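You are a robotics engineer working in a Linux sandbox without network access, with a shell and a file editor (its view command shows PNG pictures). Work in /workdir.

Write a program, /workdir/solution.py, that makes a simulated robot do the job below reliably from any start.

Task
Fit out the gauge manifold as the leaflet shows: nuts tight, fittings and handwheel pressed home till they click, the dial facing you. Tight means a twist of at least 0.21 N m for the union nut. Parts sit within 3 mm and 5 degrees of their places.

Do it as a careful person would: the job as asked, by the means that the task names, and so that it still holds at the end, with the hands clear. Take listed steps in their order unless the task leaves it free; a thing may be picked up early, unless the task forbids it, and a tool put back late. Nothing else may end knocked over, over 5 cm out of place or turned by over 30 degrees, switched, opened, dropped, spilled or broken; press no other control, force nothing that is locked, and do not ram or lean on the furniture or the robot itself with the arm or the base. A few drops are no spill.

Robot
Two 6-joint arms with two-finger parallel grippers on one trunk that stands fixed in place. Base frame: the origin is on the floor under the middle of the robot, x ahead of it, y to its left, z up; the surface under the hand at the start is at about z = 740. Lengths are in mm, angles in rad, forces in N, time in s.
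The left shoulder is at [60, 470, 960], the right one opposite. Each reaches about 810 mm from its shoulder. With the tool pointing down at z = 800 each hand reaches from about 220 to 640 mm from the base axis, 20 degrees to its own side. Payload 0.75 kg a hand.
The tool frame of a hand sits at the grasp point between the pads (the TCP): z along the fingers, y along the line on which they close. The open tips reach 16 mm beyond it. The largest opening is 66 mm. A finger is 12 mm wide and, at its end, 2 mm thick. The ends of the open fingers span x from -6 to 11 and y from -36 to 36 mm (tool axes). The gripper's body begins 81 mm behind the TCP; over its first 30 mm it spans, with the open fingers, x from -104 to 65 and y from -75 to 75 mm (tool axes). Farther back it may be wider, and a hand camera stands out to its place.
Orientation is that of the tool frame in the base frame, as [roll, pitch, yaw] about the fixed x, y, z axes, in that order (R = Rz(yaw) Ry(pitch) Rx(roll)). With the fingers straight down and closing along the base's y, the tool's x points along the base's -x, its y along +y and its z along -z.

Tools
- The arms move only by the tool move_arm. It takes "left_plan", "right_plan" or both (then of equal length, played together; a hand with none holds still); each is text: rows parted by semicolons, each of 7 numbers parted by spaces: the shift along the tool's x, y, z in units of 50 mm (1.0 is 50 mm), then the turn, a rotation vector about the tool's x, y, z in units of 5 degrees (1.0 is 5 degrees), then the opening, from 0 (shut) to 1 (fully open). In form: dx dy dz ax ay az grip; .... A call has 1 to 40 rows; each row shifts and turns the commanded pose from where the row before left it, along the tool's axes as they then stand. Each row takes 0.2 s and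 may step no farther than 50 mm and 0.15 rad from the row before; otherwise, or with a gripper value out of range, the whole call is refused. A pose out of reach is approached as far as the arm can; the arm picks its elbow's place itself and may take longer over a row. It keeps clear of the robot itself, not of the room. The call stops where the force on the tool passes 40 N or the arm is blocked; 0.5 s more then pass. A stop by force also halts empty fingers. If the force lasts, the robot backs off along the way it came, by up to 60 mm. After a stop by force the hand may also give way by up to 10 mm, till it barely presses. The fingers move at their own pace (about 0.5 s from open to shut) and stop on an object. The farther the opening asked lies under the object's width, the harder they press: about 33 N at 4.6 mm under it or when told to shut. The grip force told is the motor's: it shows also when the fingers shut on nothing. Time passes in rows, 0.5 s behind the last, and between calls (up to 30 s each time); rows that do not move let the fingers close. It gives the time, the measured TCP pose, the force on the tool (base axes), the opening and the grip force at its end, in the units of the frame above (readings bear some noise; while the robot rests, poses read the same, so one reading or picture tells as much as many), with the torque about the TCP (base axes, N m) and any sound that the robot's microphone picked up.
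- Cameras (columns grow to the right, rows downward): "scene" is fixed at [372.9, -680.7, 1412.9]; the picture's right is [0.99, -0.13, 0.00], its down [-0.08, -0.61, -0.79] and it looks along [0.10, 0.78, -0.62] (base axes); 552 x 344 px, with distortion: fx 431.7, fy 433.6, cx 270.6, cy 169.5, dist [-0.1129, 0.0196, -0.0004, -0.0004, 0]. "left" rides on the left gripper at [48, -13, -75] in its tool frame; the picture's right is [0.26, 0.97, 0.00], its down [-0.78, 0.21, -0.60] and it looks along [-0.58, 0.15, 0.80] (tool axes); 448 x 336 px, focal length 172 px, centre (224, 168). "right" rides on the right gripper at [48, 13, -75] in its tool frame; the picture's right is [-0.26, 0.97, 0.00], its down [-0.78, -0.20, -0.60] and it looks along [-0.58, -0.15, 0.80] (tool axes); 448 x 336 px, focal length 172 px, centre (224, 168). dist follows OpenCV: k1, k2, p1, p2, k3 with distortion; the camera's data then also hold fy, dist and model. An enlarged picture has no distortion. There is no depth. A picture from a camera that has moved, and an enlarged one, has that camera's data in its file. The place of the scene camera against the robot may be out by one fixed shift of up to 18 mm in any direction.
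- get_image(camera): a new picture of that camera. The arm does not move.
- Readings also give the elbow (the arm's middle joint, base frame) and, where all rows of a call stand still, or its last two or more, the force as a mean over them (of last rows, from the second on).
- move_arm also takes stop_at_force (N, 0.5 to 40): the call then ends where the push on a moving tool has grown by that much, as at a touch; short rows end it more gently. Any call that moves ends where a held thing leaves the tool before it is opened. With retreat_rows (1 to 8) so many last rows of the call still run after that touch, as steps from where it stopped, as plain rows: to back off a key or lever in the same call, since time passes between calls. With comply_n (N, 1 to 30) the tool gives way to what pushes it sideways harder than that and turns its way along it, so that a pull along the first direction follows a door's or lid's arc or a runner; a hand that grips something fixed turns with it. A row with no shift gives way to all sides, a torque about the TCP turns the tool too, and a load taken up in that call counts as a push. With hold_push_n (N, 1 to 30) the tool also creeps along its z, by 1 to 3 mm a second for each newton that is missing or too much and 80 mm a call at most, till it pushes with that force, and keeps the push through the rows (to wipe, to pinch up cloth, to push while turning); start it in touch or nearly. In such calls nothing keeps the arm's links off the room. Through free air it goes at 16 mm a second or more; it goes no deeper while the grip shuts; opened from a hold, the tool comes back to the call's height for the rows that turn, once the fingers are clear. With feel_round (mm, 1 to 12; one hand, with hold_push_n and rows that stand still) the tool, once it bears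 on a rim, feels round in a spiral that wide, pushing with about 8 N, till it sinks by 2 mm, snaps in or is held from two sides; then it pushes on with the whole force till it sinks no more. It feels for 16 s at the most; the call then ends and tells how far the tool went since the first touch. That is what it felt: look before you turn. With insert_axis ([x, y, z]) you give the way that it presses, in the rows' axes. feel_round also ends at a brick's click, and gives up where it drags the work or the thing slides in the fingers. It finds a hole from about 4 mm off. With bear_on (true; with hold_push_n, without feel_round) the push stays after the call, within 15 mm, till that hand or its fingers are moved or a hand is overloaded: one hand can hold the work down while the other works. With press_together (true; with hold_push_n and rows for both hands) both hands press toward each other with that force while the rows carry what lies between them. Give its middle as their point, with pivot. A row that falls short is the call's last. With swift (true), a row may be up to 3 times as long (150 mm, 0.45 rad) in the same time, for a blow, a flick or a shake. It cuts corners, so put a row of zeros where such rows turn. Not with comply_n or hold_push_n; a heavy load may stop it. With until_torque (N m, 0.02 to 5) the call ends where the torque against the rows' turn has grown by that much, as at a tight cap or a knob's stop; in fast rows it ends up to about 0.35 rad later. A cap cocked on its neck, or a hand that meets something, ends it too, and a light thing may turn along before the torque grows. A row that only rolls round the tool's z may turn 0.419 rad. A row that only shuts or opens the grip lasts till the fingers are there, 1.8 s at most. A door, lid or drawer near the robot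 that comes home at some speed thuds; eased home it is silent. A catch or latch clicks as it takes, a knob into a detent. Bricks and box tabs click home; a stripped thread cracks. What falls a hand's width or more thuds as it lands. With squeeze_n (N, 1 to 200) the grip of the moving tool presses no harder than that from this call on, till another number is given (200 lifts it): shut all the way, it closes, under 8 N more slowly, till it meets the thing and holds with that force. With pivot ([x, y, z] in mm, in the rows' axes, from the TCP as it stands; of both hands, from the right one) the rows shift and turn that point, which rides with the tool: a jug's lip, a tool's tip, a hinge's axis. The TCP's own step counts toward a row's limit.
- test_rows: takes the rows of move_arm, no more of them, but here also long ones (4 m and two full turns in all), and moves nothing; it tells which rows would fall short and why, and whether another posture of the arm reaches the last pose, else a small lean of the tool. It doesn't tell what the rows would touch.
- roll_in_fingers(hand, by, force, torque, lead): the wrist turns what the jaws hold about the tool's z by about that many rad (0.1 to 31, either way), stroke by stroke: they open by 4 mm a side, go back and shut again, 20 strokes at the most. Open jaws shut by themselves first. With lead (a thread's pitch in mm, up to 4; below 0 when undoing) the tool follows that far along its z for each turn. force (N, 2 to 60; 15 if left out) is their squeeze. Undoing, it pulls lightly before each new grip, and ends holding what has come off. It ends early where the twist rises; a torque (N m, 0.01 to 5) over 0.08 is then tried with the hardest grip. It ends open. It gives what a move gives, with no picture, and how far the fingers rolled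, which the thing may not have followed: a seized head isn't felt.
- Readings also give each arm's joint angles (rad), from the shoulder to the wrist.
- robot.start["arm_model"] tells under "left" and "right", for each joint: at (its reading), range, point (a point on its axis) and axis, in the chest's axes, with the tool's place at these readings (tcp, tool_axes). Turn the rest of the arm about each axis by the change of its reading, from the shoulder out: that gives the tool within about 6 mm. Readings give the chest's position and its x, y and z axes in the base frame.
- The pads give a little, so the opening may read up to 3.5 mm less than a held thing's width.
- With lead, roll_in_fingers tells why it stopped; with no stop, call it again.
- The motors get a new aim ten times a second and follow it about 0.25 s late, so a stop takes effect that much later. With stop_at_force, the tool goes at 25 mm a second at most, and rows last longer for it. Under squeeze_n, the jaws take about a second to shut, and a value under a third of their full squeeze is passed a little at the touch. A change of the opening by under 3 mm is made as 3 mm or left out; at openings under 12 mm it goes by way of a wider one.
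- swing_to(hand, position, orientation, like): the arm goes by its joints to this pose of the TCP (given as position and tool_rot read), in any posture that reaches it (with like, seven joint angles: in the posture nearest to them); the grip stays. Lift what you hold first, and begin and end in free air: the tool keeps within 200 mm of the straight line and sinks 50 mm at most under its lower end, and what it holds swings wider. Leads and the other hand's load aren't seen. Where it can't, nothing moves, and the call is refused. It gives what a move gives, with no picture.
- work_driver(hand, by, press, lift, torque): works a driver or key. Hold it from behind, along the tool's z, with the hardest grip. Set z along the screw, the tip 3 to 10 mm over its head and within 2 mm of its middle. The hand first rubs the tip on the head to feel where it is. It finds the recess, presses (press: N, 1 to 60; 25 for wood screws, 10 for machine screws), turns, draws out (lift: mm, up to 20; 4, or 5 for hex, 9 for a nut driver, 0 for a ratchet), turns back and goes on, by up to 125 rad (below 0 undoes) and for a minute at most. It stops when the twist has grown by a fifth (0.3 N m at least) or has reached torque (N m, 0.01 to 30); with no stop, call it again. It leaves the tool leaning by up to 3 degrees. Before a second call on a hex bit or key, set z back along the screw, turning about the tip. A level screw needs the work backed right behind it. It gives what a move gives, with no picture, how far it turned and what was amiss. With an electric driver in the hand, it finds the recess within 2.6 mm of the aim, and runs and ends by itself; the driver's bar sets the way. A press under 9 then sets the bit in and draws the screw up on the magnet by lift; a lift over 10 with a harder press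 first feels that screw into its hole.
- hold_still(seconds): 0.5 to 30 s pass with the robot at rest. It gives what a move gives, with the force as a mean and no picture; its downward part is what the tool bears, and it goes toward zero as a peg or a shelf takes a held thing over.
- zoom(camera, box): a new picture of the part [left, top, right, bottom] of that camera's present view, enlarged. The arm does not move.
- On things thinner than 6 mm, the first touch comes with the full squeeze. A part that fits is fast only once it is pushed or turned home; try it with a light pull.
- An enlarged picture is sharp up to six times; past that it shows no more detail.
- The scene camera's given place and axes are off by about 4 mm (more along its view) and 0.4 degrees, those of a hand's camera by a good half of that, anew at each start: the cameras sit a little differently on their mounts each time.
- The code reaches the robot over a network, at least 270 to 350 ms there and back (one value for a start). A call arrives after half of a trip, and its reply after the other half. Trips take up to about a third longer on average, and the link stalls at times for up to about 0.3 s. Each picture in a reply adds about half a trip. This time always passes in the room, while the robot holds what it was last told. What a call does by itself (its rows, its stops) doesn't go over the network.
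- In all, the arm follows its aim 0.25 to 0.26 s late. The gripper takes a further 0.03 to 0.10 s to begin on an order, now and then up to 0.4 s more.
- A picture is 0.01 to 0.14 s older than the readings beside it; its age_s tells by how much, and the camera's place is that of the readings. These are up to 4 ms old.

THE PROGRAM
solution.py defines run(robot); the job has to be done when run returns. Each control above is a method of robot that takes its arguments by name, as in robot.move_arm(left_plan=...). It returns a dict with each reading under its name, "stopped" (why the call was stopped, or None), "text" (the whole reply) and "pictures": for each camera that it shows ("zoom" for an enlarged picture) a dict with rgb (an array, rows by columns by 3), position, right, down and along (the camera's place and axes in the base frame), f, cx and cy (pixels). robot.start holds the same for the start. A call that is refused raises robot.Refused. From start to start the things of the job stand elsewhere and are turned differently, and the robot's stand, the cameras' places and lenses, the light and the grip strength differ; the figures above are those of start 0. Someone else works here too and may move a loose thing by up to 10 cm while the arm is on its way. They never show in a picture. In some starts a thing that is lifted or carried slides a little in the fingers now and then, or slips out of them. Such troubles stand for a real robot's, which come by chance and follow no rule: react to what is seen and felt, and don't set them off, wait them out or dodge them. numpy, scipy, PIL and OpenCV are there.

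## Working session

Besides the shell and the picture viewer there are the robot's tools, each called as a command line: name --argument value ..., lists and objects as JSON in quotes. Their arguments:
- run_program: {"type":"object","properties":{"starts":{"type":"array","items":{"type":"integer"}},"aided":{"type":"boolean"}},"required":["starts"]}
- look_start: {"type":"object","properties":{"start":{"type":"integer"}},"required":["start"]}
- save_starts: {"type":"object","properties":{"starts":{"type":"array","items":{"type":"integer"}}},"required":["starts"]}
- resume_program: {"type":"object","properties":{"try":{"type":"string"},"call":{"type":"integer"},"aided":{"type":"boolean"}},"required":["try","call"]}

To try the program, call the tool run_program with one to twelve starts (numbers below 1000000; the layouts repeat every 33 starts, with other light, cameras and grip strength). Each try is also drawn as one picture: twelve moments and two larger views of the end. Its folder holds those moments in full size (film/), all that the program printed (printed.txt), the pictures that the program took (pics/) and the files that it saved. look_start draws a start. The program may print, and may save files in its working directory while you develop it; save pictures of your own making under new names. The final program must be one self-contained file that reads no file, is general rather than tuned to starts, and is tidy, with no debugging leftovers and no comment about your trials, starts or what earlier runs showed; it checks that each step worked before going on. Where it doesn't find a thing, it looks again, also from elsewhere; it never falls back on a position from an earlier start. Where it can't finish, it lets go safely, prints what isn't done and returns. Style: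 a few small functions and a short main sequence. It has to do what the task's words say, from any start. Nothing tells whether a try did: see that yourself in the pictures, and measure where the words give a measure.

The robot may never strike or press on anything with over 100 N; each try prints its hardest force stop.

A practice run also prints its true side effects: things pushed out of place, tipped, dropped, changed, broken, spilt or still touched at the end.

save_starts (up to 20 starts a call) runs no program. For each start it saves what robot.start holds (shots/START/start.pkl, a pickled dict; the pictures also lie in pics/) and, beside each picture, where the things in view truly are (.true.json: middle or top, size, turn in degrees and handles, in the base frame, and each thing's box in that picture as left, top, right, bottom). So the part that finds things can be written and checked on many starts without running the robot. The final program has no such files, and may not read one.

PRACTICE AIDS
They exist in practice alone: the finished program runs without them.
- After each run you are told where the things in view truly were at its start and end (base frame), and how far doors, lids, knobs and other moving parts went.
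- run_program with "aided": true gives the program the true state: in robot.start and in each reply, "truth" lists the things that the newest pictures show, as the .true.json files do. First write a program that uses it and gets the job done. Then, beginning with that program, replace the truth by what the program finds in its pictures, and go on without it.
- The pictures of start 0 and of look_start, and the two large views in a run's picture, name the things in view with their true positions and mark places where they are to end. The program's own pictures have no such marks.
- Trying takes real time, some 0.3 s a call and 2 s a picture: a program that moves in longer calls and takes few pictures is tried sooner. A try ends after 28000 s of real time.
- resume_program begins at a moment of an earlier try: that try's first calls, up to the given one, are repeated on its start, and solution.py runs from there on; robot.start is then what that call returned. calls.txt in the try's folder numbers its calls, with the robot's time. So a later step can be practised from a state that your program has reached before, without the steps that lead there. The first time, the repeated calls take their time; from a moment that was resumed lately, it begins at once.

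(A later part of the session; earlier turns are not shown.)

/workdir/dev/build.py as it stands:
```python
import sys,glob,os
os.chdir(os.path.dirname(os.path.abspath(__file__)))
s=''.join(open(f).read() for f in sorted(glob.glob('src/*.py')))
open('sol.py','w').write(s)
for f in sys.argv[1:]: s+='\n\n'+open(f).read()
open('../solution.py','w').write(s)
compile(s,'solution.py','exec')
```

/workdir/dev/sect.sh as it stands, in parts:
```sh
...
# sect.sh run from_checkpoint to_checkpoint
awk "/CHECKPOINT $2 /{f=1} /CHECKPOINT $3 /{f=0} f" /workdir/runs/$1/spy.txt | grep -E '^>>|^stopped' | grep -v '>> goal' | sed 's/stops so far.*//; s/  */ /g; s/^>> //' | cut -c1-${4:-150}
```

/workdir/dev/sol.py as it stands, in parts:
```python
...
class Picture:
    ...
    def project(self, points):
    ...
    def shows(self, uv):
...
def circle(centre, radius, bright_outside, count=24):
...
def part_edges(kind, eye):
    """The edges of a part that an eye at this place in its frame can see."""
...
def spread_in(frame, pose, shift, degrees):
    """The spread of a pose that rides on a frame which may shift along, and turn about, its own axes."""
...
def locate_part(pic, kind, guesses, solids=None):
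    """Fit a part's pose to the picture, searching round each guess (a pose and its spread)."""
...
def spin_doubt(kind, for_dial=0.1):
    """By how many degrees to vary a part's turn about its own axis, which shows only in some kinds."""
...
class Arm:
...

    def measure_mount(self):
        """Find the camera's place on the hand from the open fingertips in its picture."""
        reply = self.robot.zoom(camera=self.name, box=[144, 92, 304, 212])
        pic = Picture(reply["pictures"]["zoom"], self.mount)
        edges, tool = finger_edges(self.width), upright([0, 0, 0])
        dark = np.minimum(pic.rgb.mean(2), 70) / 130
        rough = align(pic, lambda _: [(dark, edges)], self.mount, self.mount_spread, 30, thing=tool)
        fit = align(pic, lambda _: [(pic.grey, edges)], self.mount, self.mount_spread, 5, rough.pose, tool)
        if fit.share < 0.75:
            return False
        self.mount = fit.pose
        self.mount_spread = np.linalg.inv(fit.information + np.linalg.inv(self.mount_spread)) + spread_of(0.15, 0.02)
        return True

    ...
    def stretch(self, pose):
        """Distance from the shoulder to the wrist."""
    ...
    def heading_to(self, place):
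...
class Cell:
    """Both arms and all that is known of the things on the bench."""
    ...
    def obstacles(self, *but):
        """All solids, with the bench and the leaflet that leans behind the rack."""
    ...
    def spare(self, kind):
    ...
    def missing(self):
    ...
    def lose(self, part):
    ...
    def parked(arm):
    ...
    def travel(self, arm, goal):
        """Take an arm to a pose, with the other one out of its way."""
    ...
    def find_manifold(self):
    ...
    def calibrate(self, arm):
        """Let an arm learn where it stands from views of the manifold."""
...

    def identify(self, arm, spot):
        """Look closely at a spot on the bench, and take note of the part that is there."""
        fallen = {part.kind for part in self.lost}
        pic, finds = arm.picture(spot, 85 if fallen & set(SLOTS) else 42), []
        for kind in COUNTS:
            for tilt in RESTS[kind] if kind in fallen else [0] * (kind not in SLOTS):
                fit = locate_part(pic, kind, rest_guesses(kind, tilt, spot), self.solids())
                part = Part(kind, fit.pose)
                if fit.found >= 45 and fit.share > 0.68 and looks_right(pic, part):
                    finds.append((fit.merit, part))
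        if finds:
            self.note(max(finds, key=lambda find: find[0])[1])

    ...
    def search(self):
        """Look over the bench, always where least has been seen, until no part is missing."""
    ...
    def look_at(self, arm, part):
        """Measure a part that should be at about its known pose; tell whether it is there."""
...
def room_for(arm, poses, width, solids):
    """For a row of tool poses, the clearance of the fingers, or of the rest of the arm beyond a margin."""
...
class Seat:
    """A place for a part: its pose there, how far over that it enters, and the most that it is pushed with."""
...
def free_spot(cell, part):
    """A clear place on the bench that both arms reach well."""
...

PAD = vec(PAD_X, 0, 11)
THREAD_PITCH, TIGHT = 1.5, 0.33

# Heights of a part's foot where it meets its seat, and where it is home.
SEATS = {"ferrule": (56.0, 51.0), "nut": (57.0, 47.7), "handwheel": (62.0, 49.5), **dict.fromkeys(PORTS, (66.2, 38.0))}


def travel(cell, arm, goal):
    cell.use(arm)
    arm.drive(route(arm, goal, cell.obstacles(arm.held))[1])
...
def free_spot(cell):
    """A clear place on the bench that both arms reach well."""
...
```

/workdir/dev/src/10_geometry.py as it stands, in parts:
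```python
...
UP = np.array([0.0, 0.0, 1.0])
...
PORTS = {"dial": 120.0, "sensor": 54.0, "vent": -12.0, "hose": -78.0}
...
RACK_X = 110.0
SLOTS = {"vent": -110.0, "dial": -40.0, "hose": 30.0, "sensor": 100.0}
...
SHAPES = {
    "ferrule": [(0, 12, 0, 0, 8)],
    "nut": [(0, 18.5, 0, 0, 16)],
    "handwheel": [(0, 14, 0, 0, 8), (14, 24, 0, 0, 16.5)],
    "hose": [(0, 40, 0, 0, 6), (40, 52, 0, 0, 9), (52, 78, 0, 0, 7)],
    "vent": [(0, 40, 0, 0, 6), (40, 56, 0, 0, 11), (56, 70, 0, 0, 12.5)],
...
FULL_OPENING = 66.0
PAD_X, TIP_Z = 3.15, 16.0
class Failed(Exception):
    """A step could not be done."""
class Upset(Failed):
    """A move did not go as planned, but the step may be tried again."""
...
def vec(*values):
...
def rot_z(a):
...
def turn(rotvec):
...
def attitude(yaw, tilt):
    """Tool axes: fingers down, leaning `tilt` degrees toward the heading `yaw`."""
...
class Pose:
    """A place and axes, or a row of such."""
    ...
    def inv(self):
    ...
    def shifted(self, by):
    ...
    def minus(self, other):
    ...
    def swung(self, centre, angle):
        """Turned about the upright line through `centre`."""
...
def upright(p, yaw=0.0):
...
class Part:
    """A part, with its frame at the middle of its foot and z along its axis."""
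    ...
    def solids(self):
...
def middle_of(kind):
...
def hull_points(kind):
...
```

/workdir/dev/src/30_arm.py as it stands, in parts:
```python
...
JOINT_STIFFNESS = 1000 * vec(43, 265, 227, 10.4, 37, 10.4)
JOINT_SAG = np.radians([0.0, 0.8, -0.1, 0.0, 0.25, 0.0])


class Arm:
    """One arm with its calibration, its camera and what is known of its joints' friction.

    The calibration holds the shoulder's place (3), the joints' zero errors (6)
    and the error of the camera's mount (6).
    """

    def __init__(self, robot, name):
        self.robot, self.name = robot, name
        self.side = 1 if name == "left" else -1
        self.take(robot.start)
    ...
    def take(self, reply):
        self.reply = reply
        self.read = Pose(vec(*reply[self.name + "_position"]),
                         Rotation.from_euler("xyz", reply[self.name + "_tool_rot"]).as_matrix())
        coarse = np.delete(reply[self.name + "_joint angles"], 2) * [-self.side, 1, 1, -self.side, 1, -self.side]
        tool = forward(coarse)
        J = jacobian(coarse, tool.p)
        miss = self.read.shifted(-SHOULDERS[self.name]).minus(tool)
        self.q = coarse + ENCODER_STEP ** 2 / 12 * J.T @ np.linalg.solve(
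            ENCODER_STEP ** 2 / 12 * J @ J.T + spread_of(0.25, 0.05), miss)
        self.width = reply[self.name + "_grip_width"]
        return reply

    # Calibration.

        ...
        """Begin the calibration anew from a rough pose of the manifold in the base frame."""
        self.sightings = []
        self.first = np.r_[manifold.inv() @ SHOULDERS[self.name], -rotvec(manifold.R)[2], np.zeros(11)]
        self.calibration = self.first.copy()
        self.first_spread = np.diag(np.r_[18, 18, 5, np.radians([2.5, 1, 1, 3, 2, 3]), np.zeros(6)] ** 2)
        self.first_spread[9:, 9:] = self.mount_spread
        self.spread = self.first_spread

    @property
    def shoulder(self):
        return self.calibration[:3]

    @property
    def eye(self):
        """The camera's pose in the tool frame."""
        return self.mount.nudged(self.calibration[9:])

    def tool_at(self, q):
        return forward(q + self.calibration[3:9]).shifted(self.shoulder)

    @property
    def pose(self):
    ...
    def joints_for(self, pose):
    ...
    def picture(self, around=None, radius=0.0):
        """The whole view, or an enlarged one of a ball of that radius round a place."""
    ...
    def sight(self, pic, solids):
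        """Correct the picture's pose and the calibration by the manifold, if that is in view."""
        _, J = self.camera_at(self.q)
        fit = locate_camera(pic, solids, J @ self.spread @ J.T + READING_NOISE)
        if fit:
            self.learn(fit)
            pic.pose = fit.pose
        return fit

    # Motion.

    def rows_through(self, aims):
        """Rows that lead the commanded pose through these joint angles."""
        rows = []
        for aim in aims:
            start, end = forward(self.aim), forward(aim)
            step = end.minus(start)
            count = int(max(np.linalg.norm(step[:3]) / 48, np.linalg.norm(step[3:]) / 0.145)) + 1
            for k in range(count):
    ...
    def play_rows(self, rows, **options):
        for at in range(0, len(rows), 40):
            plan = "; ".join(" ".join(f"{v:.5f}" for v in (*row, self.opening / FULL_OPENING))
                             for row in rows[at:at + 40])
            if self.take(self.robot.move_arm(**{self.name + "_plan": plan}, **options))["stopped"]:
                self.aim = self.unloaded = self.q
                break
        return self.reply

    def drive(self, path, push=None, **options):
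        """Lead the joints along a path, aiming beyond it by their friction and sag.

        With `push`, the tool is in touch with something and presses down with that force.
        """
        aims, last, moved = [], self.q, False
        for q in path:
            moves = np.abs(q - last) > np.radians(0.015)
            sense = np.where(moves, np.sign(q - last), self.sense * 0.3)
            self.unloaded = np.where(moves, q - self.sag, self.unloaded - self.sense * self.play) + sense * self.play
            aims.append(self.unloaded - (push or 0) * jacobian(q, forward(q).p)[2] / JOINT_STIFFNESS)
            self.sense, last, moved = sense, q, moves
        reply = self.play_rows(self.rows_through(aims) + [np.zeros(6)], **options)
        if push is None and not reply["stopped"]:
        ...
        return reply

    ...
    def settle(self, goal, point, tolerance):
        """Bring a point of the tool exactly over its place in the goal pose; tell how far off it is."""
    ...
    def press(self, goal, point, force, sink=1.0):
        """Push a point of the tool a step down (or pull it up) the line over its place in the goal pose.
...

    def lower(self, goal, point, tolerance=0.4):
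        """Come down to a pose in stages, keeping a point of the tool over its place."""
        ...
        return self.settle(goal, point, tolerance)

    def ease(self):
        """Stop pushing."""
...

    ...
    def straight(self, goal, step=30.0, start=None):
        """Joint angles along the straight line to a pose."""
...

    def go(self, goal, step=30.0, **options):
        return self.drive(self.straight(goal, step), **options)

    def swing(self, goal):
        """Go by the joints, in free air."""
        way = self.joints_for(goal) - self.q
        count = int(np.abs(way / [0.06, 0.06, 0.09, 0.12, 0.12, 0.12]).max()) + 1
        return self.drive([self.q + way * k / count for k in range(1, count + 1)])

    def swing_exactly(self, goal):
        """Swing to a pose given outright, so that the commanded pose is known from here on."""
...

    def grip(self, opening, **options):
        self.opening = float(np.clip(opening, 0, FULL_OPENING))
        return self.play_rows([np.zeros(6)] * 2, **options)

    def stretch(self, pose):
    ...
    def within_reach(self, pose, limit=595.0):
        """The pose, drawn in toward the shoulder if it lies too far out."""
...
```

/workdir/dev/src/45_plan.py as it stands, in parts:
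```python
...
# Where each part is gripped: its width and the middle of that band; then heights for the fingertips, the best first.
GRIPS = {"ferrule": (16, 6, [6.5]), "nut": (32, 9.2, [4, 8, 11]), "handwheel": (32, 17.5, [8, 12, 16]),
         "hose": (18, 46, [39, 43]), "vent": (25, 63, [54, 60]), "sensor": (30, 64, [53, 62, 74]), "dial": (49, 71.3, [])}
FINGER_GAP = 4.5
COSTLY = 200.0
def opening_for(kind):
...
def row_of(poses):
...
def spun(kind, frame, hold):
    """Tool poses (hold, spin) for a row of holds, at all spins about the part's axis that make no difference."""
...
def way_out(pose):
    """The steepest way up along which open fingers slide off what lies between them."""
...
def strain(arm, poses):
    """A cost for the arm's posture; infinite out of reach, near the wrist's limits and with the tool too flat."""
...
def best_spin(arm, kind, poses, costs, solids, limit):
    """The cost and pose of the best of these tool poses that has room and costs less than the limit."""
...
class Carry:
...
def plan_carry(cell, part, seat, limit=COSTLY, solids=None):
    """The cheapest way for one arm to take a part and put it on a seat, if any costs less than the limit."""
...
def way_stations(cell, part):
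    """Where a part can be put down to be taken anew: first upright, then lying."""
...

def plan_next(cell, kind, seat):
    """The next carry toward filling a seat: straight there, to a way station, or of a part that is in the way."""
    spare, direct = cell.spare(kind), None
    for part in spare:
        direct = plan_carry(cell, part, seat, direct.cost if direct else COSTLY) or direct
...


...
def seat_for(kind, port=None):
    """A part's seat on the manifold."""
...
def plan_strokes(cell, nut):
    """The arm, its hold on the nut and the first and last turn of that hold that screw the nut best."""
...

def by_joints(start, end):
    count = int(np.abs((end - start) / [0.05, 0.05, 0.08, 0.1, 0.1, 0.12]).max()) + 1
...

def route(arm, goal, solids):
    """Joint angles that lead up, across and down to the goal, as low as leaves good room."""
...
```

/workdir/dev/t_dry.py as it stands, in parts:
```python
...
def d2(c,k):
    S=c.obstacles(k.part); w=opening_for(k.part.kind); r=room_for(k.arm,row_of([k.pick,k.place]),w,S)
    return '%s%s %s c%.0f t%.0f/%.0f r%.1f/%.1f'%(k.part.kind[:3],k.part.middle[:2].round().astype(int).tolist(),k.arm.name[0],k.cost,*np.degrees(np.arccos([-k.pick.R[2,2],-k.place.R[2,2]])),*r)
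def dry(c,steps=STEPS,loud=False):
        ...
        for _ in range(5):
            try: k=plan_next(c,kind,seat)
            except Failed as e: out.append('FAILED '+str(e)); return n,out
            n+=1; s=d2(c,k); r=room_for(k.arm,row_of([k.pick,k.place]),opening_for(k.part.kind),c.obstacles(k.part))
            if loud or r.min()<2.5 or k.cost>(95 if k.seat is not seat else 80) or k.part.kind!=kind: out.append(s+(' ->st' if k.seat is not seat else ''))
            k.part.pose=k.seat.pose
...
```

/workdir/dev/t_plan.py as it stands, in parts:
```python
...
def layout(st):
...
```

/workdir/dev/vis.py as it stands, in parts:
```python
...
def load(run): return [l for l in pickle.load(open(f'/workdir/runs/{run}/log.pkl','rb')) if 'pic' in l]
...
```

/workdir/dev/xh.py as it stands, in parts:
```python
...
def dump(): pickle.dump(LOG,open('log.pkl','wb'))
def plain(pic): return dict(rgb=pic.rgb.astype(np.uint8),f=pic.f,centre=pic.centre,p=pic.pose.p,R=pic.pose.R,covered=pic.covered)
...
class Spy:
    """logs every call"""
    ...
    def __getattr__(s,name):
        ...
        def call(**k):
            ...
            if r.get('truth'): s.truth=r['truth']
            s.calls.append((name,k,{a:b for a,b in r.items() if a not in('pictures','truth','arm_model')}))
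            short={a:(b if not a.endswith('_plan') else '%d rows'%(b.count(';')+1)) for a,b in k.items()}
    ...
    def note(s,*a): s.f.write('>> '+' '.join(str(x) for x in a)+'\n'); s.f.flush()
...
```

```bash
cd /workdir/dev; python3 - <<'E'
p='src/30_arm.py'; s=open(p).read()
s=s.replace('''            if self.take(self.robot.move_arm(**{self.name + "_plan": plan}, **options))["stopped"]:
                self.aim = self.unloaded = self.q
                break
        return self.reply
''','''            reply = self.take(self.robot.move_arm(**{self.name + "_plan": plan}, **options))
            if reply["stopped"] or "out of reach" in reply["text"]:
                self.aim = self.unloaded = self.q
                if options and "torque" in (reply["stopped"] or ""):
                    break
                raise Upset(reply["stopped"] or "a pose was out of reach")
        return self.reply
''')
s=s.replace('''        aims, last, moved = [], self.q, False
''','''        aims, last, moved = [], self.q, False
''').replace('''        return reply

    def step_to''','''        if self.held and not self.holding:
            raise Upset(f"the {self.held.kind} slipped out")
        return reply

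    def step_to''')
old=s[s.index('    def lower(self'):s.index('    def ease(self')]
s=s.replace(old,'''    def lower(self, goal, point, tolerance, way=UP):
        """Come down to a pose in stages, keeping a point of the tool on the line that leads there."""
        for _ in range(6):
            if (height := (self.pose @ point - goal @ point) @ way) > 6:
                self.go(goal.shifted(way * max(3, height - 14)), step=5)
        return self.settle(goal, point, tolerance)

''')
s=s.replace('''    @property
    def twist(self):''','''    @property
    def holding(self):
        return self.width > 8 and self.opening == 0

    @property
    def twist(self):''')
s=s.replace('''    def grip(self, opening, **options):
        self.opening = float(np.clip(opening, 0, FULL_OPENING))
        return self.play_rows([np.zeros(6)] * 2, **options)
''','''    def grip(self, opening):
        self.opening = opening
        self.play_rows([np.zeros(6)] * 2)
''')
s=s.replace('''    def go(self, goal, step=30.0, **options):
        return self.drive(self.straight(goal, step), **options)
''','''    def go(self, goal, step=30.0):
        self.drive(self.straight(goal, step))
''')
old=s[s.index('    def swing(self'):s.index('    def swing_exactly')]
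s=s.replace(old,'''    def swing(self, goal):
        """Go by the joints, in free air."""
        self.drive(by_joints(self.q, self.joints_for(goal)))

''')
s=s.replace('''    # Motion.
''','''    def look_in_hand(self):
        """Measure how the held part sits between the fingers."""
        kind, pose = self.held.kind, self.pose @ self.grasp
        pic = self.picture(pose @ middle_of(kind), middle_of(kind)[2] + 17)
        spin = spread_in(pose, pose, 0.01, [0.01, 0.01, spin_doubt(kind)])
        for slide, pivot in ((2.5, 3), (7, 9)):
            spread = spread_in(self.pose @ upright(PAD), pose, [slide, 0.5, slide], [1.2, pivot, 1.2]) + spin
            fit = locate_part(pic, kind, [(pose, spread)])
            if fit.found >= 25 and fit.share > 0.7:
                self.grasp = self.pose.inv() @ fit.pose
                return

    # Motion.
''')
s=s.replace('''

class Arm:''','''PAD = vec(PAD_X, 0, 11)


def by_joints(start, end):
    count = int(np.abs((end - start) / [0.05, 0.05, 0.08, 0.1, 0.1, 0.12]).max()) + 1
    return list(np.linspace(start, end, count + 1)[1:])


class Arm:''',1).replace("0.25, 0.0])\nPAD","0.25, 0.0])\nPAD")
open(p,'w').write(s)
p='src/45_plan.py'; s=open(p).read()
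old=s[s.index('def by_joints'):s.index('def route')]
s=s.replace(old,''); open(p,'w').write(s)
E
cat > src/50_moves.py <<'E'


# ---------------------------------------------------------------- handling

THREAD_PITCH, TIGHT_NUT_Z = 1.5, 47.7
NUDGES = [vec(0, 0, 0), vec(0, 0, 0), vec(0.9, 0, 0), vec(-0.9, 0, 0), vec(0, 0.9, 0), vec(0, -0.9, 0)]


def matched(kind, pose, onto):
    """The pose `onto` of a part, spun about its axis to be most like `pose` unless its facing matters."""
    return onto if kind == "dial" else Pose(onto.p, turn(np.cross(pose.R[:, 2], onto.R[:, 2])) @ pose.R)


def pick(cell, carry):
    """Look at the part from just over it, then grip it and lift it clear."""
    arm, part, planned = carry.arm, carry.part, carry.part.pose
    way, top = way_out(carry.pick), (planned @ hull_points(part.kind))[:, 2].max()
    arm.opening = opening_for(part.kind)
    cell.travel(arm, carry.pick.shifted(way * np.clip(top + 10 - (carry.pick @ PAD)[2], 16, 32)))
    arm.sight(arm.picture(), cell.solids())
    if not cell.look_at(arm, part):
        cell.lose(part)
        raise Upset(f"the {part.kind} is not where it was")
    goal = matched(part.kind, planned, part.pose) @ planned.inv() @ carry.pick
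    if np.linalg.norm(goal.p - carry.pick.p) > 5:
        raise Upset(f"the {part.kind} has shifted")
    sunk = depth_in_hole(part)
    arm.lower(Pose(goal.p, carry.pick.R) if sunk else goal, PAD, 0.8, way)
    arm.grip(0)
    if abs(arm.width + 1.5 - GRIPS[part.kind][0]) > 5:
        cell.lose(part)
        raise Upset(f"the fingers did not close on the {part.kind}")
    arm.held, arm.grasp = part, arm.pose.inv() @ part.pose
    arm.grasp.p[1] -= (arm.grasp @ (UP * GRIPS[part.kind][1]))[1]
    if sunk:
        draw_out(arm, sunk)
    arm.go(arm.pose.shifted(UP * 12), step=6)
    arm.look_in_hand()


def depth_in_hole(part):
    """How deep a fitting's stem stands in the rack or in a port."""
    rim = 25 if part.foot[0] > RACK_X / 2 else 66
    return max(0, rim - part.foot[2]) if part.kind in SLOTS and part.standing else 0


def draw_out(arm, depth):
    """Lift the held fitting out of its hole in short steps, pulling a little harder where it binds."""
    foot = (arm.pose @ arm.grasp).p
    point = arm.pose.inv() @ (arm.pose @ arm.grasp @ (UP * GRIPS[arm.held.kind][1]))
    start, pull, height = arm.pose.shifted((foot - arm.pose @ point) * [1, 1, 0]), 0.0, 0.0
    for _ in range(40):
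        before, height = height, arm.press(start, point, -pull, -4.0)
        pull = pull + 1.5 if height - before < 1.5 else pull / 2
        if height > depth + 2:
            return
        if pull > 12:
            break
    release(arm)
    raise Upset("a fitting is stuck in its hole")


def aim(carry):
    """The tool's pose that has the part, as it now sits in the fingers, on its seat."""
    grasp = carry.arm.grasp
    return matched(carry.part.kind, carry.place @ grasp, carry.seat.pose) @ grasp.inv()


def push_home(arm, goal, seat):
    """Press the held part down, gently till it has entered, then harder as it sticks; tell whether it got home."""
    foot, force, height = arm.grasp.p, 0.0, seat.entry + 2
    for _ in range(80):
        before, height = height, arm.press(goal, foot, force, 1.0 if height > seat.entry - 3 else 2.5)
        most = seat.force if height < seat.entry - 1.2 else min(3, seat.force)
        stuck = before - height < 0.4
        if seat.clicks and height < 6 and "snap" in arm.reply["text"]:
            return True
        if (height < (-7 if seat.clicks else 0.3) or stuck and force >= most
                or np.hypot(*(arm.pose @ foot - goal @ foot)[:2]) > 7):
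            break
        force = min(most, force + stuck * max(1.0, force / 4))
    return not seat.clicks and height < 2


def put(cell, carry):
    """Bring the held part to its seat and let go of it there."""
    arm, seat = carry.arm, carry.seat
    cell.travel(arm, aim(carry).shifted(UP * (seat.entry + 14)))
    for nudge in NUDGES:
        arm.sight(arm.picture(), cell.solids())
        arm.look_in_hand()
        goal = aim(carry).shifted(nudge)
        arm.lower(goal.shifted(UP * (seat.entry + 2)), arm.grasp.p, 0.5 if seat.entry else 3)
        home = push_home(arm, goal, seat)
        arm.ease()
        if home or (arm.pose @ arm.grasp).p[2] < seat.pose.p[2] + seat.entry - 4:
            release(arm)
            return home
        arm.go(goal.shifted(UP * (seat.entry + 10)), step=4)
    raise Upset(f"the {carry.part.kind} does not go in")


def release(arm):
    part, arm.held = arm.held, None
    part.pose = arm.pose @ arm.grasp
    arm.grip(opening_for(part.kind))
    arm.go(arm.pose.shifted(way_out(arm.pose) * 22), step=8)


def sits_at(part, pose):
    tilt = np.degrees(np.linalg.norm(matched(part.kind, part.pose, pose).minus(part.pose)[3:]))
    return np.linalg.norm(part.foot - pose.p) < 2.8 and tilt < 6


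def carry_out(cell, carry):
    """Do one carry; tell whether the part was then seen to sit on its seat."""
    pick(cell, carry)
    home = put(cell, carry)
    if home:
        carry.part.pose = matched(carry.part.kind, carry.part.pose, carry.seat.pose)
    if not cell.look_at(carry.arm, carry.part):
        cell.lose(carry.part)
        return False
    return home and sits_at(carry.part, carry.seat.pose)


def lay_aside(cell, arm):
    """Put the held part down wherever it can go as it is held."""
    part, hold = arm.held, row_of([arm.grasp.inv()])
    for stations in way_stations(cell, part):
        for seat in stations:
            poses = spun(part.kind, seat.pose, hold)[0]
            _, place = best_spin(arm, part.kind, poses, strain(arm, poses), cell.obstacles(), COSTLY)
            if place:
                return put(cell, Carry(0, arm, part, seat, place, place))
    raise Failed(f"there is no place to put the {part.kind} down")


def recover(cell):
    """After an upset, free the working hand and raise it."""
    arm = cell.active
    for _ in range(3):
        with suppress(Upset):
            if arm.held and not arm.holding:
                arm.held.pose = arm.pose @ arm.grasp
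                cell.lose(arm.held)
                arm.held = None
            if arm.held:
                lay_aside(cell, arm)
            arm.grip(max(arm.opening, arm.width + 2 * FINGER_GAP * (arm.opening == 0)))
            arm.go(arm.within_reach(arm.pose.shifted(way_out(arm.pose) * np.clip(110 - arm.pose.p[2], 0, 40))), step=10)
            return
    raise Failed("the hand could not be freed")


def turn_stroke(arm, nut, span, stepwise):
    """Turn the gripped nut by up to `span` degrees; tell how far it went and whether it came tight."""
    start, angle, twists = arm.pose, 0.0, [0.0]

    def joints_at(degrees):
        return arm.joints_for(start.swung(nut.foot, -np.radians(degrees)).shifted(-UP * THREAD_PITCH * degrees / 360))

    if not stepwise:
        arm.drive([joints_at(degrees) for degrees in np.linspace(0, span, int(span / 7) + 2)[1:]], push=3, until_torque=0.3)
        return np.degrees(-arm.pose.minus(start)[5]) % 360, False
    while angle < span - 2:
        angle = min(angle + (3 if twists[-1] > 0.19 else 14), span)
        arm.drive([joints_at(angle)], push=3)
        twists.append(arm.twist)
        if min(twists[-2:]) > 0.35 or sum(twists[-5:]) > 5 * 0.3:
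            return angle, True
    return angle, False


def screw(cell, nut):
    """Screw a nut down, stroke by stroke, till the wrist feels that it is tight."""
    arm, hold, first, last = plan_strokes(cell, nut)
    span, turned, tight = np.degrees(first - last), 0.0, False
    arm.opening = opening_for("nut")
    cell.travel(arm, (upright(nut.foot, first) @ hold).shifted(UP * 22))
    arm.sight(arm.picture(), cell.solids())
    while not tight:
        if turned > 1600:
            raise Failed("a nut does not come tight")
        arm.lower(upright(nut.foot, first) @ hold, PAD, 1.0)
        arm.grip(0)
        stepwise = nut.foot[2] - THREAD_PITCH * span / 360 < TIGHT_NUT_Z + 1
        angle, tight = turn_stroke(arm, nut, span, stepwise)
        turned += angle
        nut.foot[2] = max(TIGHT_NUT_Z, nut.foot[2] - THREAD_PITCH * angle / 360)
        arm.ease()
        arm.grip(opening_for("nut"))
        if not tight:
            spins = np.linspace(first - np.radians(angle), first, 2 + int(angle / 7))[1:]
            arm.drive([arm.joints_for(upright(nut.foot, spin) @ hold) for spin in spins])
    arm.go(arm.pose.shifted(UP * 22), step=8)
    seen = Part("nut", upright(nut.foot))
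    return cell.look_at(arm, seen) and seen.foot[2] < TIGHT_NUT_Z + 2
E
cat > src/60_main.py <<'E'


# ---------------------------------------------------------------- the job

STEPS = ([(kind, port) for kind in ("ferrule", "nut") for port in PORTS]
         + [(kind, None) for kind in ("hose", "vent", "dial", "sensor", "handwheel")])


def persist(cell, attempt, what, tries=14):
    """Repeat an attempt until it succeeds, recovering from upsets."""
    for _ in range(tries):
        try:
            if result := attempt():
                return result
        except Upset:
            recover(cell)
    raise Failed(f"{what} did not succeed")


def advance(cell, kind, seat):
    """Do the next carry toward filling a seat; give the part once it sits there."""
    if cell.lost or not cell.spare(kind):
        cell.search()
    if not cell.spare(kind):
        raise Failed(f"no {kind} was found")
    carry = plan_next(cell, kind, seat)
    if carry_out(cell, carry) and carry.seat is seat:
        carry.part.pose, carry.part.fitted = upright(seat.pose.p), True
        return carry.part


def keep_wheel_within_reach(cell):
    """Bring the handwheel to the front if the fittings would bar the way to it later."""
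    for wheel in cell.spare("handwheel"):
        loose = [part for part in cell.parts if part.kind in SLOTS]
        later = [*cell.obstacles(wheel, *loose), *(s for kind in PORTS for s in Part(kind, seat_for(kind).pose).solids())]
        station = next(way_stations(cell, wheel))[0]
        if not any(plan_carry(cell, wheel, seat, 70, np.array(later)) for seat in (seat_for("handwheel"), station)):
            if carry := plan_carry(cell, wheel, station, 80):
                carry_out(cell, carry)
    return True


def do_step(cell, kind, port):
    seat = seat_for(kind, port)
    if kind in SLOTS:
        persist(cell, lambda: keep_wheel_within_reach(cell), "moving the handwheel")
    part = persist(cell, lambda: advance(cell, kind, seat), f"fitting the {kind}")
    if kind == "nut":
        persist(cell, lambda: screw(cell, part), "tightening a nut", 3)


def withdraw(cell):
    """Let go of whatever is held and take the hands clear."""
    if cell.active:
        with suppress(Failed):
            persist(cell, lambda: cell.active.held and recover(cell) or True, "letting go", 2)
        with suppress(Failed):
            persist(cell, lambda: cell.travel(cell.active, cell.parked(cell.active)) or True, "parking", 3)


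def run(robot):
    cell, steps = Cell(robot), list(STEPS)
    try:
        cell.find_manifold()
        for arm in cell.arms:
            cell.calibrate(arm)
        cell.search()
        while steps:
            do_step(cell, *steps[0])
            steps.pop(0)
    except (Failed, robot.Refused) as reason:
        print(f"Stopped: {reason}. Not done:", ", ".join(f"{kind} ({port} port)" if port else kind for kind, port in steps))
    withdraw(cell)
E
python3 build.py; sed -i 's/if loud or r.min()<2.5 or/if loud or r[0]<2.5 or r[1]<2 or/' t_dry.py
(OMP_NUM_THREADS=1 timeout 560 python3 t_dry.py 0 1 2 3 4 5 6 7 8 9 > /tmp/d1.txt 2>&1 &) ; OMP_NUM_THREADS=1 timeout 560 python3 t_dry.py 10 11 12 13 14 15 16 17 18 19 > /tmp/d2.txt 2>&1; sleep 20; cat /tmp/d1.txt /tmp/d2.txt
```

```text
0 [460.   0.] 13 1s nut[37, -20] r c45 t12/12 r2.3/10.7
1 [410. 150.] 13 5s dia[110, -40] l c133 t36/54 r20.0/1.8 ->st | dia[-150, -70] l c66 t54/36 r1.8/20.0
2 [460. -50.] 14 8s dia[110, -40] r c134 t36/54 r20.0/1.8 ->st | dia[-150, 20] l c66 t54/36 r1.8/20.0
3 [460. 100.] 13 1s fer[224, 76] l c83 t36/36 r0.3/2.2
4 [460.  50.] 12 1s nut[175, 64] l c77 t26/26 r1.3/10.4
5 [460.   0.] 15 2s fer[29, 127] l c32 t6/6 r2.3/6.5 ->st
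6 [ 460. -100.] 14 2s fer[-29, 24] r c24 t6/6 r2.3/2.3
7 [460. 100.] 13 1s 
8 [510.  50.] 14 2s 
9 [460.   0.] 14 6s sen[110, 100] l c100 t66/24 r7.1/9.9 ->st
10 [460.   0.] 12 1s 
11 [460.  50.] 7 27s FAILED no arm can get at the nut
12 [510.   0.] 15 1s dia[110, -40] r c82 t48/48 r6.1/12.1
13 [460.   0.] 7 23s FAILED no arm can get at the nut
14 [460.   0.] 13 1s 
15 [460. -50.] 13 1s 
16 [460. 100.] 14 7s sen[110, 100] l c99 t66/24 r7.1/9.9 ->st
17 [460. -50.] 13 1s nut[41, -4] r c28 t4/4 r1.8/8.0
18 [ 460. -100.] 13 1s 
19 [410. 100.] 14 10s ven[110, -110] r c92 t42/43 r20.0/7.0 ->st
```

```bash
cd /workdir/dev; cat > t_h3.py <<'E'
from t_dry import *
from scipy.optimize import differential_evolution
def opt(c,a,p,S,maxpad,gap):
    w=GRIPS[p.kind][0]+2*gap; H=SHAPES[p.kind][0][1]; h0=a.heading_to(p.foot)
    def pose(x):
        dh,tilt,pad,ahead,z=x
        R=attitude(h0+dh,tilt); R=turn(rot_z(np.radians(h0+dh))@vec(np.radians(pad),0,0))@R
        return Pose(p.foot+UP*z+rot_z(np.radians(h0+dh))@vec(ahead+3.4*np.sin(np.radians(tilt)),0,4.85*abs(np.sin(np.radians(tilt))))-R@vec(PAD_X,0,TIP_Z),R)
    def room(g): return room_for(a,row_of([g]),w,S)[0]-max(0,a.stretch(g)-600)
    r=differential_evolution(lambda x:-min(room(pose(x)),6)+0.01*abs(x[1])+0.02*abs(x[2]),[(-150,150),(-40,62),(-maxpad,maxpad+1e-6),(-3,3),(4,H-5)],popsize=14,maxiter=30,seed=0,polish=False,tol=0)
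    return room(pose(r.x)),r.x+[h0,0,0,0,0]
for st in map(int,sys.argv[1:]):
    c,M=layout(st); print(st,M,[(p.kind[0],p.foot[:2].round().tolist()) for p in c.parts[4:] if 0<p.foot[0]<100])
    p=min([p for p in c.parts if p.kind=='nut'],key=lambda p:np.hypot(p.foot[0]-42,p.foot[1]*.1)); k=plan_carry(c,p,Seat(upright(free_spot(c,p)))); print(' at first',k and d2(c,k))
    for mp in (0,15): print('  pad',mp,[(a.name[0],'%.1f'%r,x) for a in c.arms for r,x in[opt(c,a,p,c.obstacles(p),mp,4.5)]])
E
(OMP_NUM_THREADS=1 python3 t_h3.py 11 > /tmp/d1.txt 2>&1 &) ; OMP_NUM_THREADS=1 python3 t_h3.py 13 17; cat /tmp/d1.txt
```

```text
13 [460.   0. 740.] [('f', [68.0, 194.0]), ('n', [44.0, 29.0])]
 at first nut[44, 29] l c37 t12/12 r2.6/8.0
  pad 0 [('l', '6.1', array([-0.6,  9.8,  0. , -0.6, 13.5])), ('r', '-2.0', array([58.3, 24. ,  0. ,  2.7,  4.6]))]
  pad 15 [('l', '6.0', array([-181.9,   -6.5,    2.9,   -2.5,   13. ])), ('r', '6.1', array([12.2, 15.3, 12.9,  2.9, 13.5]))]
17 [460. -50. 740.] [('n', [79.0, -262.0]), ('n', [79.0, 190.0]), ('n', [41.0, -4.0])]
 at first nut[41, -4] r c19 t6/6 r3.5/4.0
  pad 0 [('l', '-2.0', array([-51.8,  44.3,   0. ,   0.2,   4.8])), ('r', '6.2', array([-0.3,  1.1,  0. ,  1.5, 13.3]))]
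  pad 15 [('l', '-2.0', array([-72.2,  43.9,   3.7,   2.8,  10.5])), ('r', '6.3', array([ 0.4,  1. ,  0.3,  1.7, 12.9]))]
11 [460.  50. 740.] [('f', [44.0, 175.0]), ('n', [42.0, -57.0]), ('h', [33.0, -214.0])]
 at first nut[42, -57] r c61 t18/18 r1.2/11.0
  pad 0 [('l', '0.3', array([-1.8, 22.3,  0. ,  2.2, 12.5])), ('r', '3.6', array([-0.2, 18.3,  0. ,  2.7, 13.5]))]
  pad 15 [('l', '6.5', array([-11. ,  10.4, -10.8,   2.7,  12.9])), ('r', '6.3', array([ 4.9, 12.7,  3.7,  2.6, 13.4]))]
```

```bash
cd /workdir/dev; python3 - <<'E'
p='src/45_plan.py'; s=open(p).read()
s=s.replace('"nut": (32, 9.2, [4, 8, 11])','"nut": (32, 9.2, [4, 8, 11, 13])')
s=s.replace('''def plan_next(cell, kind, seat):
    """The next carry toward filling a seat: straight there, to a way station, or of a part that is in the way."""
    spare, direct = cell.spare(kind), None
''','''def plan_rescue(cell, kind, seat):
    """A carry for a small part that would be harder to get at once this seat is filled."""
    for part in cell.parts:
        if not part.fitted and part.kind not in SLOTS and np.hypot(*(part.foot - seat.pose.p)[:2]) < 150:
            station = next(way_stations(cell, part))[0]
            now = plan_carry(cell, part, station)
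            later = np.vstack([cell.obstacles(part), Part(kind, seat.pose).solids()])
            if now and not plan_carry(cell, part, station, max(40, now.cost + 6), later):
                return part.kind == kind and plan_carry(cell, part, seat, now.cost + 25) or now
    return None


def plan_next(cell, kind, seat):
    """The next carry toward filling a seat: straight there, to a way station, or of a part that is in the way."""
    spare, direct = cell.spare(kind), None
''')
open(p,'w').write(s)
p='src/60_main.py'; s=open(p).read()
old=s[s.index('def keep_wheel'):s.index('def do_step')]
s=s.replace(old,'').replace('''    if kind in SLOTS:
        persist(cell, lambda: keep_wheel_within_reach(cell), "moving the handwheel")
''','').replace("carry = plan_next(cell, kind, seat)","carry = plan_rescue(cell, kind, seat) or plan_next(cell, kind, seat)")
open(p,'w').write(s)
E
python3 build.py; sed -i 's/try: k=plan_next(c,kind,seat)/try: k=plan_rescue(c,kind,seat) or plan_next(c,kind,seat)/' t_dry.py
(OMP_NUM_THREADS=1 timeout 560 python3 t_dry.py 0 1 2 3 4 5 6 7 8 9 > /tmp/d1.txt 2>&1 &) ; OMP_NUM_THREADS=1 timeout 560 python3 t_dry.py 10 11 12 13 14 15 16 17 18 19 > /tmp/d2.txt 2>&1; sleep 15; cat /tmp/d1.txt /tmp/d2.txt
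```

```text
0 [460.   0.] 13 7s nut[37, -20] r c45 t12/12 r2.3/10.7
1 [410. 150.] 13 7s dia[110, -40] l c133 t36/54 r20.0/1.8 ->st | dia[-150, -70] l c66 t54/36 r1.8/20.0
2 [460. -50.] 14 13s dia[110, -40] r c134 t36/54 r20.0/1.8 ->st | dia[-150, 20] l c66 t54/36 r1.8/20.0
3 [460. 100.] 13 3s fer[224, 76] l c83 t36/36 r0.3/2.2
4 [460.  50.] 12 3s nut[175, 64] l c77 t26/26 r1.3/10.4
5 [460.   0.] 15 4s fer[29, 127] l c32 t6/6 r2.3/6.5 ->st
6 [ 460. -100.] 14 3s fer[-29, 24] r c24 t6/6 r2.3/2.3
7 [460. 100.] 13 2s 
8 [510.  50.] 14 3s 
9 [460.   0.] 14 7s sen[110, 100] l c100 t66/24 r7.1/9.9 ->st
10 [460.   0.] 12 4s 
11 [460.  50.] 14 7s nut[42, -57] r c61 t18/18 r1.2/11.0 ->st
12 [510.   0.] 15 4s dia[110, -40] r c82 t48/48 r6.1/12.1
13 [460.   0.] 13 6s nut[44, 29] l c40 t12/12 r2.1/9.1
14 [460.   0.] 13 2s 
15 [460. -50.] 13 3s 
16 [460. 100.] 14 10s sen[110, 100] l c99 t66/24 r7.1/9.9 ->st
17 [460. -50.] 13 4s nut[41, -4] r c28 t4/4 r1.8/8.0
18 [ 460. -100.] 13 3s 
19 [410. 100.] 14 15s ven[110, -110] r c92 t42/43 r20.0/7.0 ->st
```

```bash
cd /workdir/dev
cat > xt.py <<'E'
# dev harness for full runs
import os,functools,time,traceback
os.makedirs('looks',exist_ok=True); LOGF=open('log.txt','w'); T0=time.time()
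def say(*a):
    s=' '.join(str(x) for x in a); LOGF.write(f'#{SPY.n} {s}\n'); LOGF.flush(); SPY.note(s)
def r1(v): return str(np.round(v,1).tolist()).replace(' ','')
def tilt_of(R): return np.degrees(np.arccos(np.clip(R[2,2],-1,1)))
def extra(a): return ' '.join(l for l in a.reply['text'].split('\n') if not l.startswith(('left','right','chest','t:','stops so')))
def wrap(owner,name,after=None,before=None):
    f=getattr(owner,name) if owner else globals()[name]
    @functools.wraps(f)
    def g(*a,**k):
        if before: before(*a,**k)
        r=f(*a,**k)
        if after: after(r,*a,**k)
        return r
    setattr(owner,name,g) if owner else globals().__setitem__(name,g)
_init=Failed.__init__
def finit(s,*a): _init(s,*a); say('!!',type(s).__name__,*a)
Failed.__init__=finit
LAST={}
def after_locate(f,pic,kind,guesses,solids=None):
    LAST.update(f=f,pic=pic,kind=kind,prior=guesses[0][0])
    if 'all' in LAST: LAST['all'].append((f,kind))
wrap(None,'locate_part',after_locate)
def shot(tag):
    f,pic,kind=LAST['f'],LAST['pic'],LAST['kind']; im=(255*(pic.rgb[...,::-1]/255.)**0.8).astype(np.uint8).copy()
    e=part_edges(kind,f.pose.inv()@pic.pose.p); uv=pic.project(f.pose@e[:,0])
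    for u,v in uv[pic.shows(uv)]: cv2.circle(im,(int(u*16),int(v*16)),16,(0,255,0),-1,cv2.LINE_AA,4)
    im=cv2.rotate(im,cv2.ROTATE_180); cv2.putText(im,f'{SPY.n} {tag} {kind} {f.found} {f.share:.2f}',(3,20),0,0.7,(0,255,255),2); cv2.imwrite(f'looks/{SPY.n:04d}_{tag}_{kind}.jpg',im)
    pickle.dump(dict(pic=dict(plain(pic),rgb=None),kind=kind,prior=(LAST['prior'].p,LAST['prior'].R),fit=(f.pose.p,f.pose.R)),open(f'looks/{SPY.n:04d}_{tag}_{kind}.pkl','wb')) if f.share<0.75 else None
    return f'{kind} n{f.found} s{f.share:.2f}'
wrap(Cell,'look_at',lambda r,c,a,p:say('look',shot('look'),r,'at',r1(LAST['f'].pose.p),'moved',r1(LAST['f'].pose.p-LAST['prior'].p),'tilt %.1f'%tilt_of(LAST['f'].pose.R),'yaw %.1f'%np.degrees(np.arctan2(*LAST['f'].pose.R[1::-1,0])) if p.kind=='dial' else ''))
wrap(Arm,'look_in_hand',lambda r,a:say('hand',shot('hand'),'moved(tool)',r1(a.pose.R.T@(LAST['f'].pose.p-LAST['prior'].p)),r1(np.degrees(a.pose.R.T@LAST['f'].pose.minus(LAST['prior'])[3:])),'w',a.width))
def after_identify(r,c,a,spot):
    LAST['f'],LAST['kind']=max(LAST.pop('all'),key=lambda x:x[0].merit); say('spot',r1(spot[:2]),shot('spot'),r1(LAST['f'].pose.p),'tilt %.0f'%tilt_of(LAST['f'].pose.R),'missing',c.missing())
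wrap(Cell,'identify',after_identify,lambda *a:LAST.update(all=[]))
wrap(Cell,'search',lambda r,c:say('searched',[(p.kind[0],r1(p.foot[:2])) for p in c.parts if not p.fitted],'missing',c.missing()))
wrap(Cell,'calibrate',lambda r,c,a:say('calibrated',a.name,r1(np.degrees(a.calibration[3:9]))))
wrap(Arm,'measure_mount',lambda r,a:r or say('!! mount not measured',a.name))
wrap(Arm,'sight',lambda f,a,*x:SPY.note('sight',f and (f.found,round(f.share,2))))
wrap(None,'carry_out',lambda r,c,k:say('carried',r),lambda c,k:say('CARRY',k.part.kind,r1(k.part.foot),'tilt %.0f'%tilt_of(k.part.pose.R),k.arm.name,'cost %.0f tool %.0f/%.0f'%(k.cost,180-tilt_of(k.pick.R),180-tilt_of(k.place.R)),'to',r1(k.seat.pose.p)))
PRESS=[]
wrap(Arm,'press',lambda h,a,g,pt,f,sink=1.0:PRESS.append('%.1f@%.0f/%.1f%s'%(h,f,np.hypot(*(a.pose@pt-g@pt)[:2]),'!'+extra(a) if extra(a) else '')))
def flush(tag):
    say(tag,' '.join(PRESS)); PRESS.clear()
wrap(None,'push_home',lambda r,a,g,s:flush(f'push {r}')); wrap(None,'draw_out',lambda r,*a:flush('draw'))
wrap(None,'recover',None,lambda c:flush('recover'))
N0=[0]
wrap(Arm,'settle',lambda m,a,g,p,t:(say if np.hypot(*m[:2])>t else SPY.note)('settle',SPY.n-N0[0],r1(m)),lambda *a:N0.__setitem__(0,SPY.n))
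TW=[]; _tw=Arm.twist.fget
def tw(a): v=_tw(a); TW.append('%.0f'%(100*v)); return v
Arm.twist=property(tw)
def after_stroke(r,a,nut,span,stepwise): say('stroke',a.name,'%.0f/%.0f'%(r[0],span),r[1],'w',a.width,' '.join(TW),extra(a)[:60]); TW.clear()
wrap(None,'turn_stroke',after_stroke)
def flat(x):
    if isinstance(x,Pose): return ('Pose',x.p,x.R)
    if isinstance(x,Part): return ('Part',x.kind,flat(x.pose),x.fitted)
    if isinstance(x,list): return [flat(y) for y in x]
    if isinstance(x,tuple): return ('T',[flat(y) for y in x])
    if isinstance(x,dict): return {k:v for k,v in x.items() if k not in('pictures','truth')}
    return x
def un(x):
    if isinstance(x,list): return [un(y) for y in x]
    if isinstance(x,tuple): return Pose(*x[1:]) if x[0]=='Pose' else Part(x[1],un(x[2]),x[3]) if x[0]=='Part' else tuple(un(x[1]))
    return x
def checkpoint(c,kind,port):
    k=STEPS.index((kind,port)); say('STEP',k,kind,port,'real %.0fs'%(time.time()-T0))
    pickle.dump(dict(n=SPY.n,k=k,parts=flat(c.parts),lost=flat(c.lost),active=c.active.name,arms=[{k:flat(v) for k,v in vars(a).items() if k!='robot'} for a in c.arms],views={k:dict(v,rgb=np.zeros_like(v['rgb'][...,:1])) for k,v in SPY.start['pictures'].items()}),open(f'ck_{k}.pkl','wb'))
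wrap(None,'do_step',None,checkpoint)
def restore(path):
    d=pickle.load(open(path,'rb')); SPY.start=dict(SPY.start,pictures=d['views']); SPY.n=d['n']
    c=Cell.__new__(Cell); c.robot=SPY; c.parts=un(d['parts']); c.lost=un(d['lost']); c.arms=[]
    for v in d['arms']:
        a=Arm.__new__(Arm); vars(a).update({k:un(x) for k,x in v.items()}); a.robot=SPY; c.arms.append(a)
    c.active=next(a for a in c.arms if a.name==d['active']); return c,d['k']
_run=run
def run(robot):
    global SPY
    SPY=Spy(robot)
    try:
        if 'RESUME' in globals():
            c,k=restore(RESUME[0])
            for step in STEPS[k:RESUME[1]]: do_step(c,*step)
            withdraw(c)
        else: _run(SPY)
    except Exception: say(traceback.format_exc()); print(traceback.format_exc()[-300:])
    say('END real %.0fs'%(time.time()-T0))
E
python3 build.py xh.py xt.py
```

```text
(no output)
```

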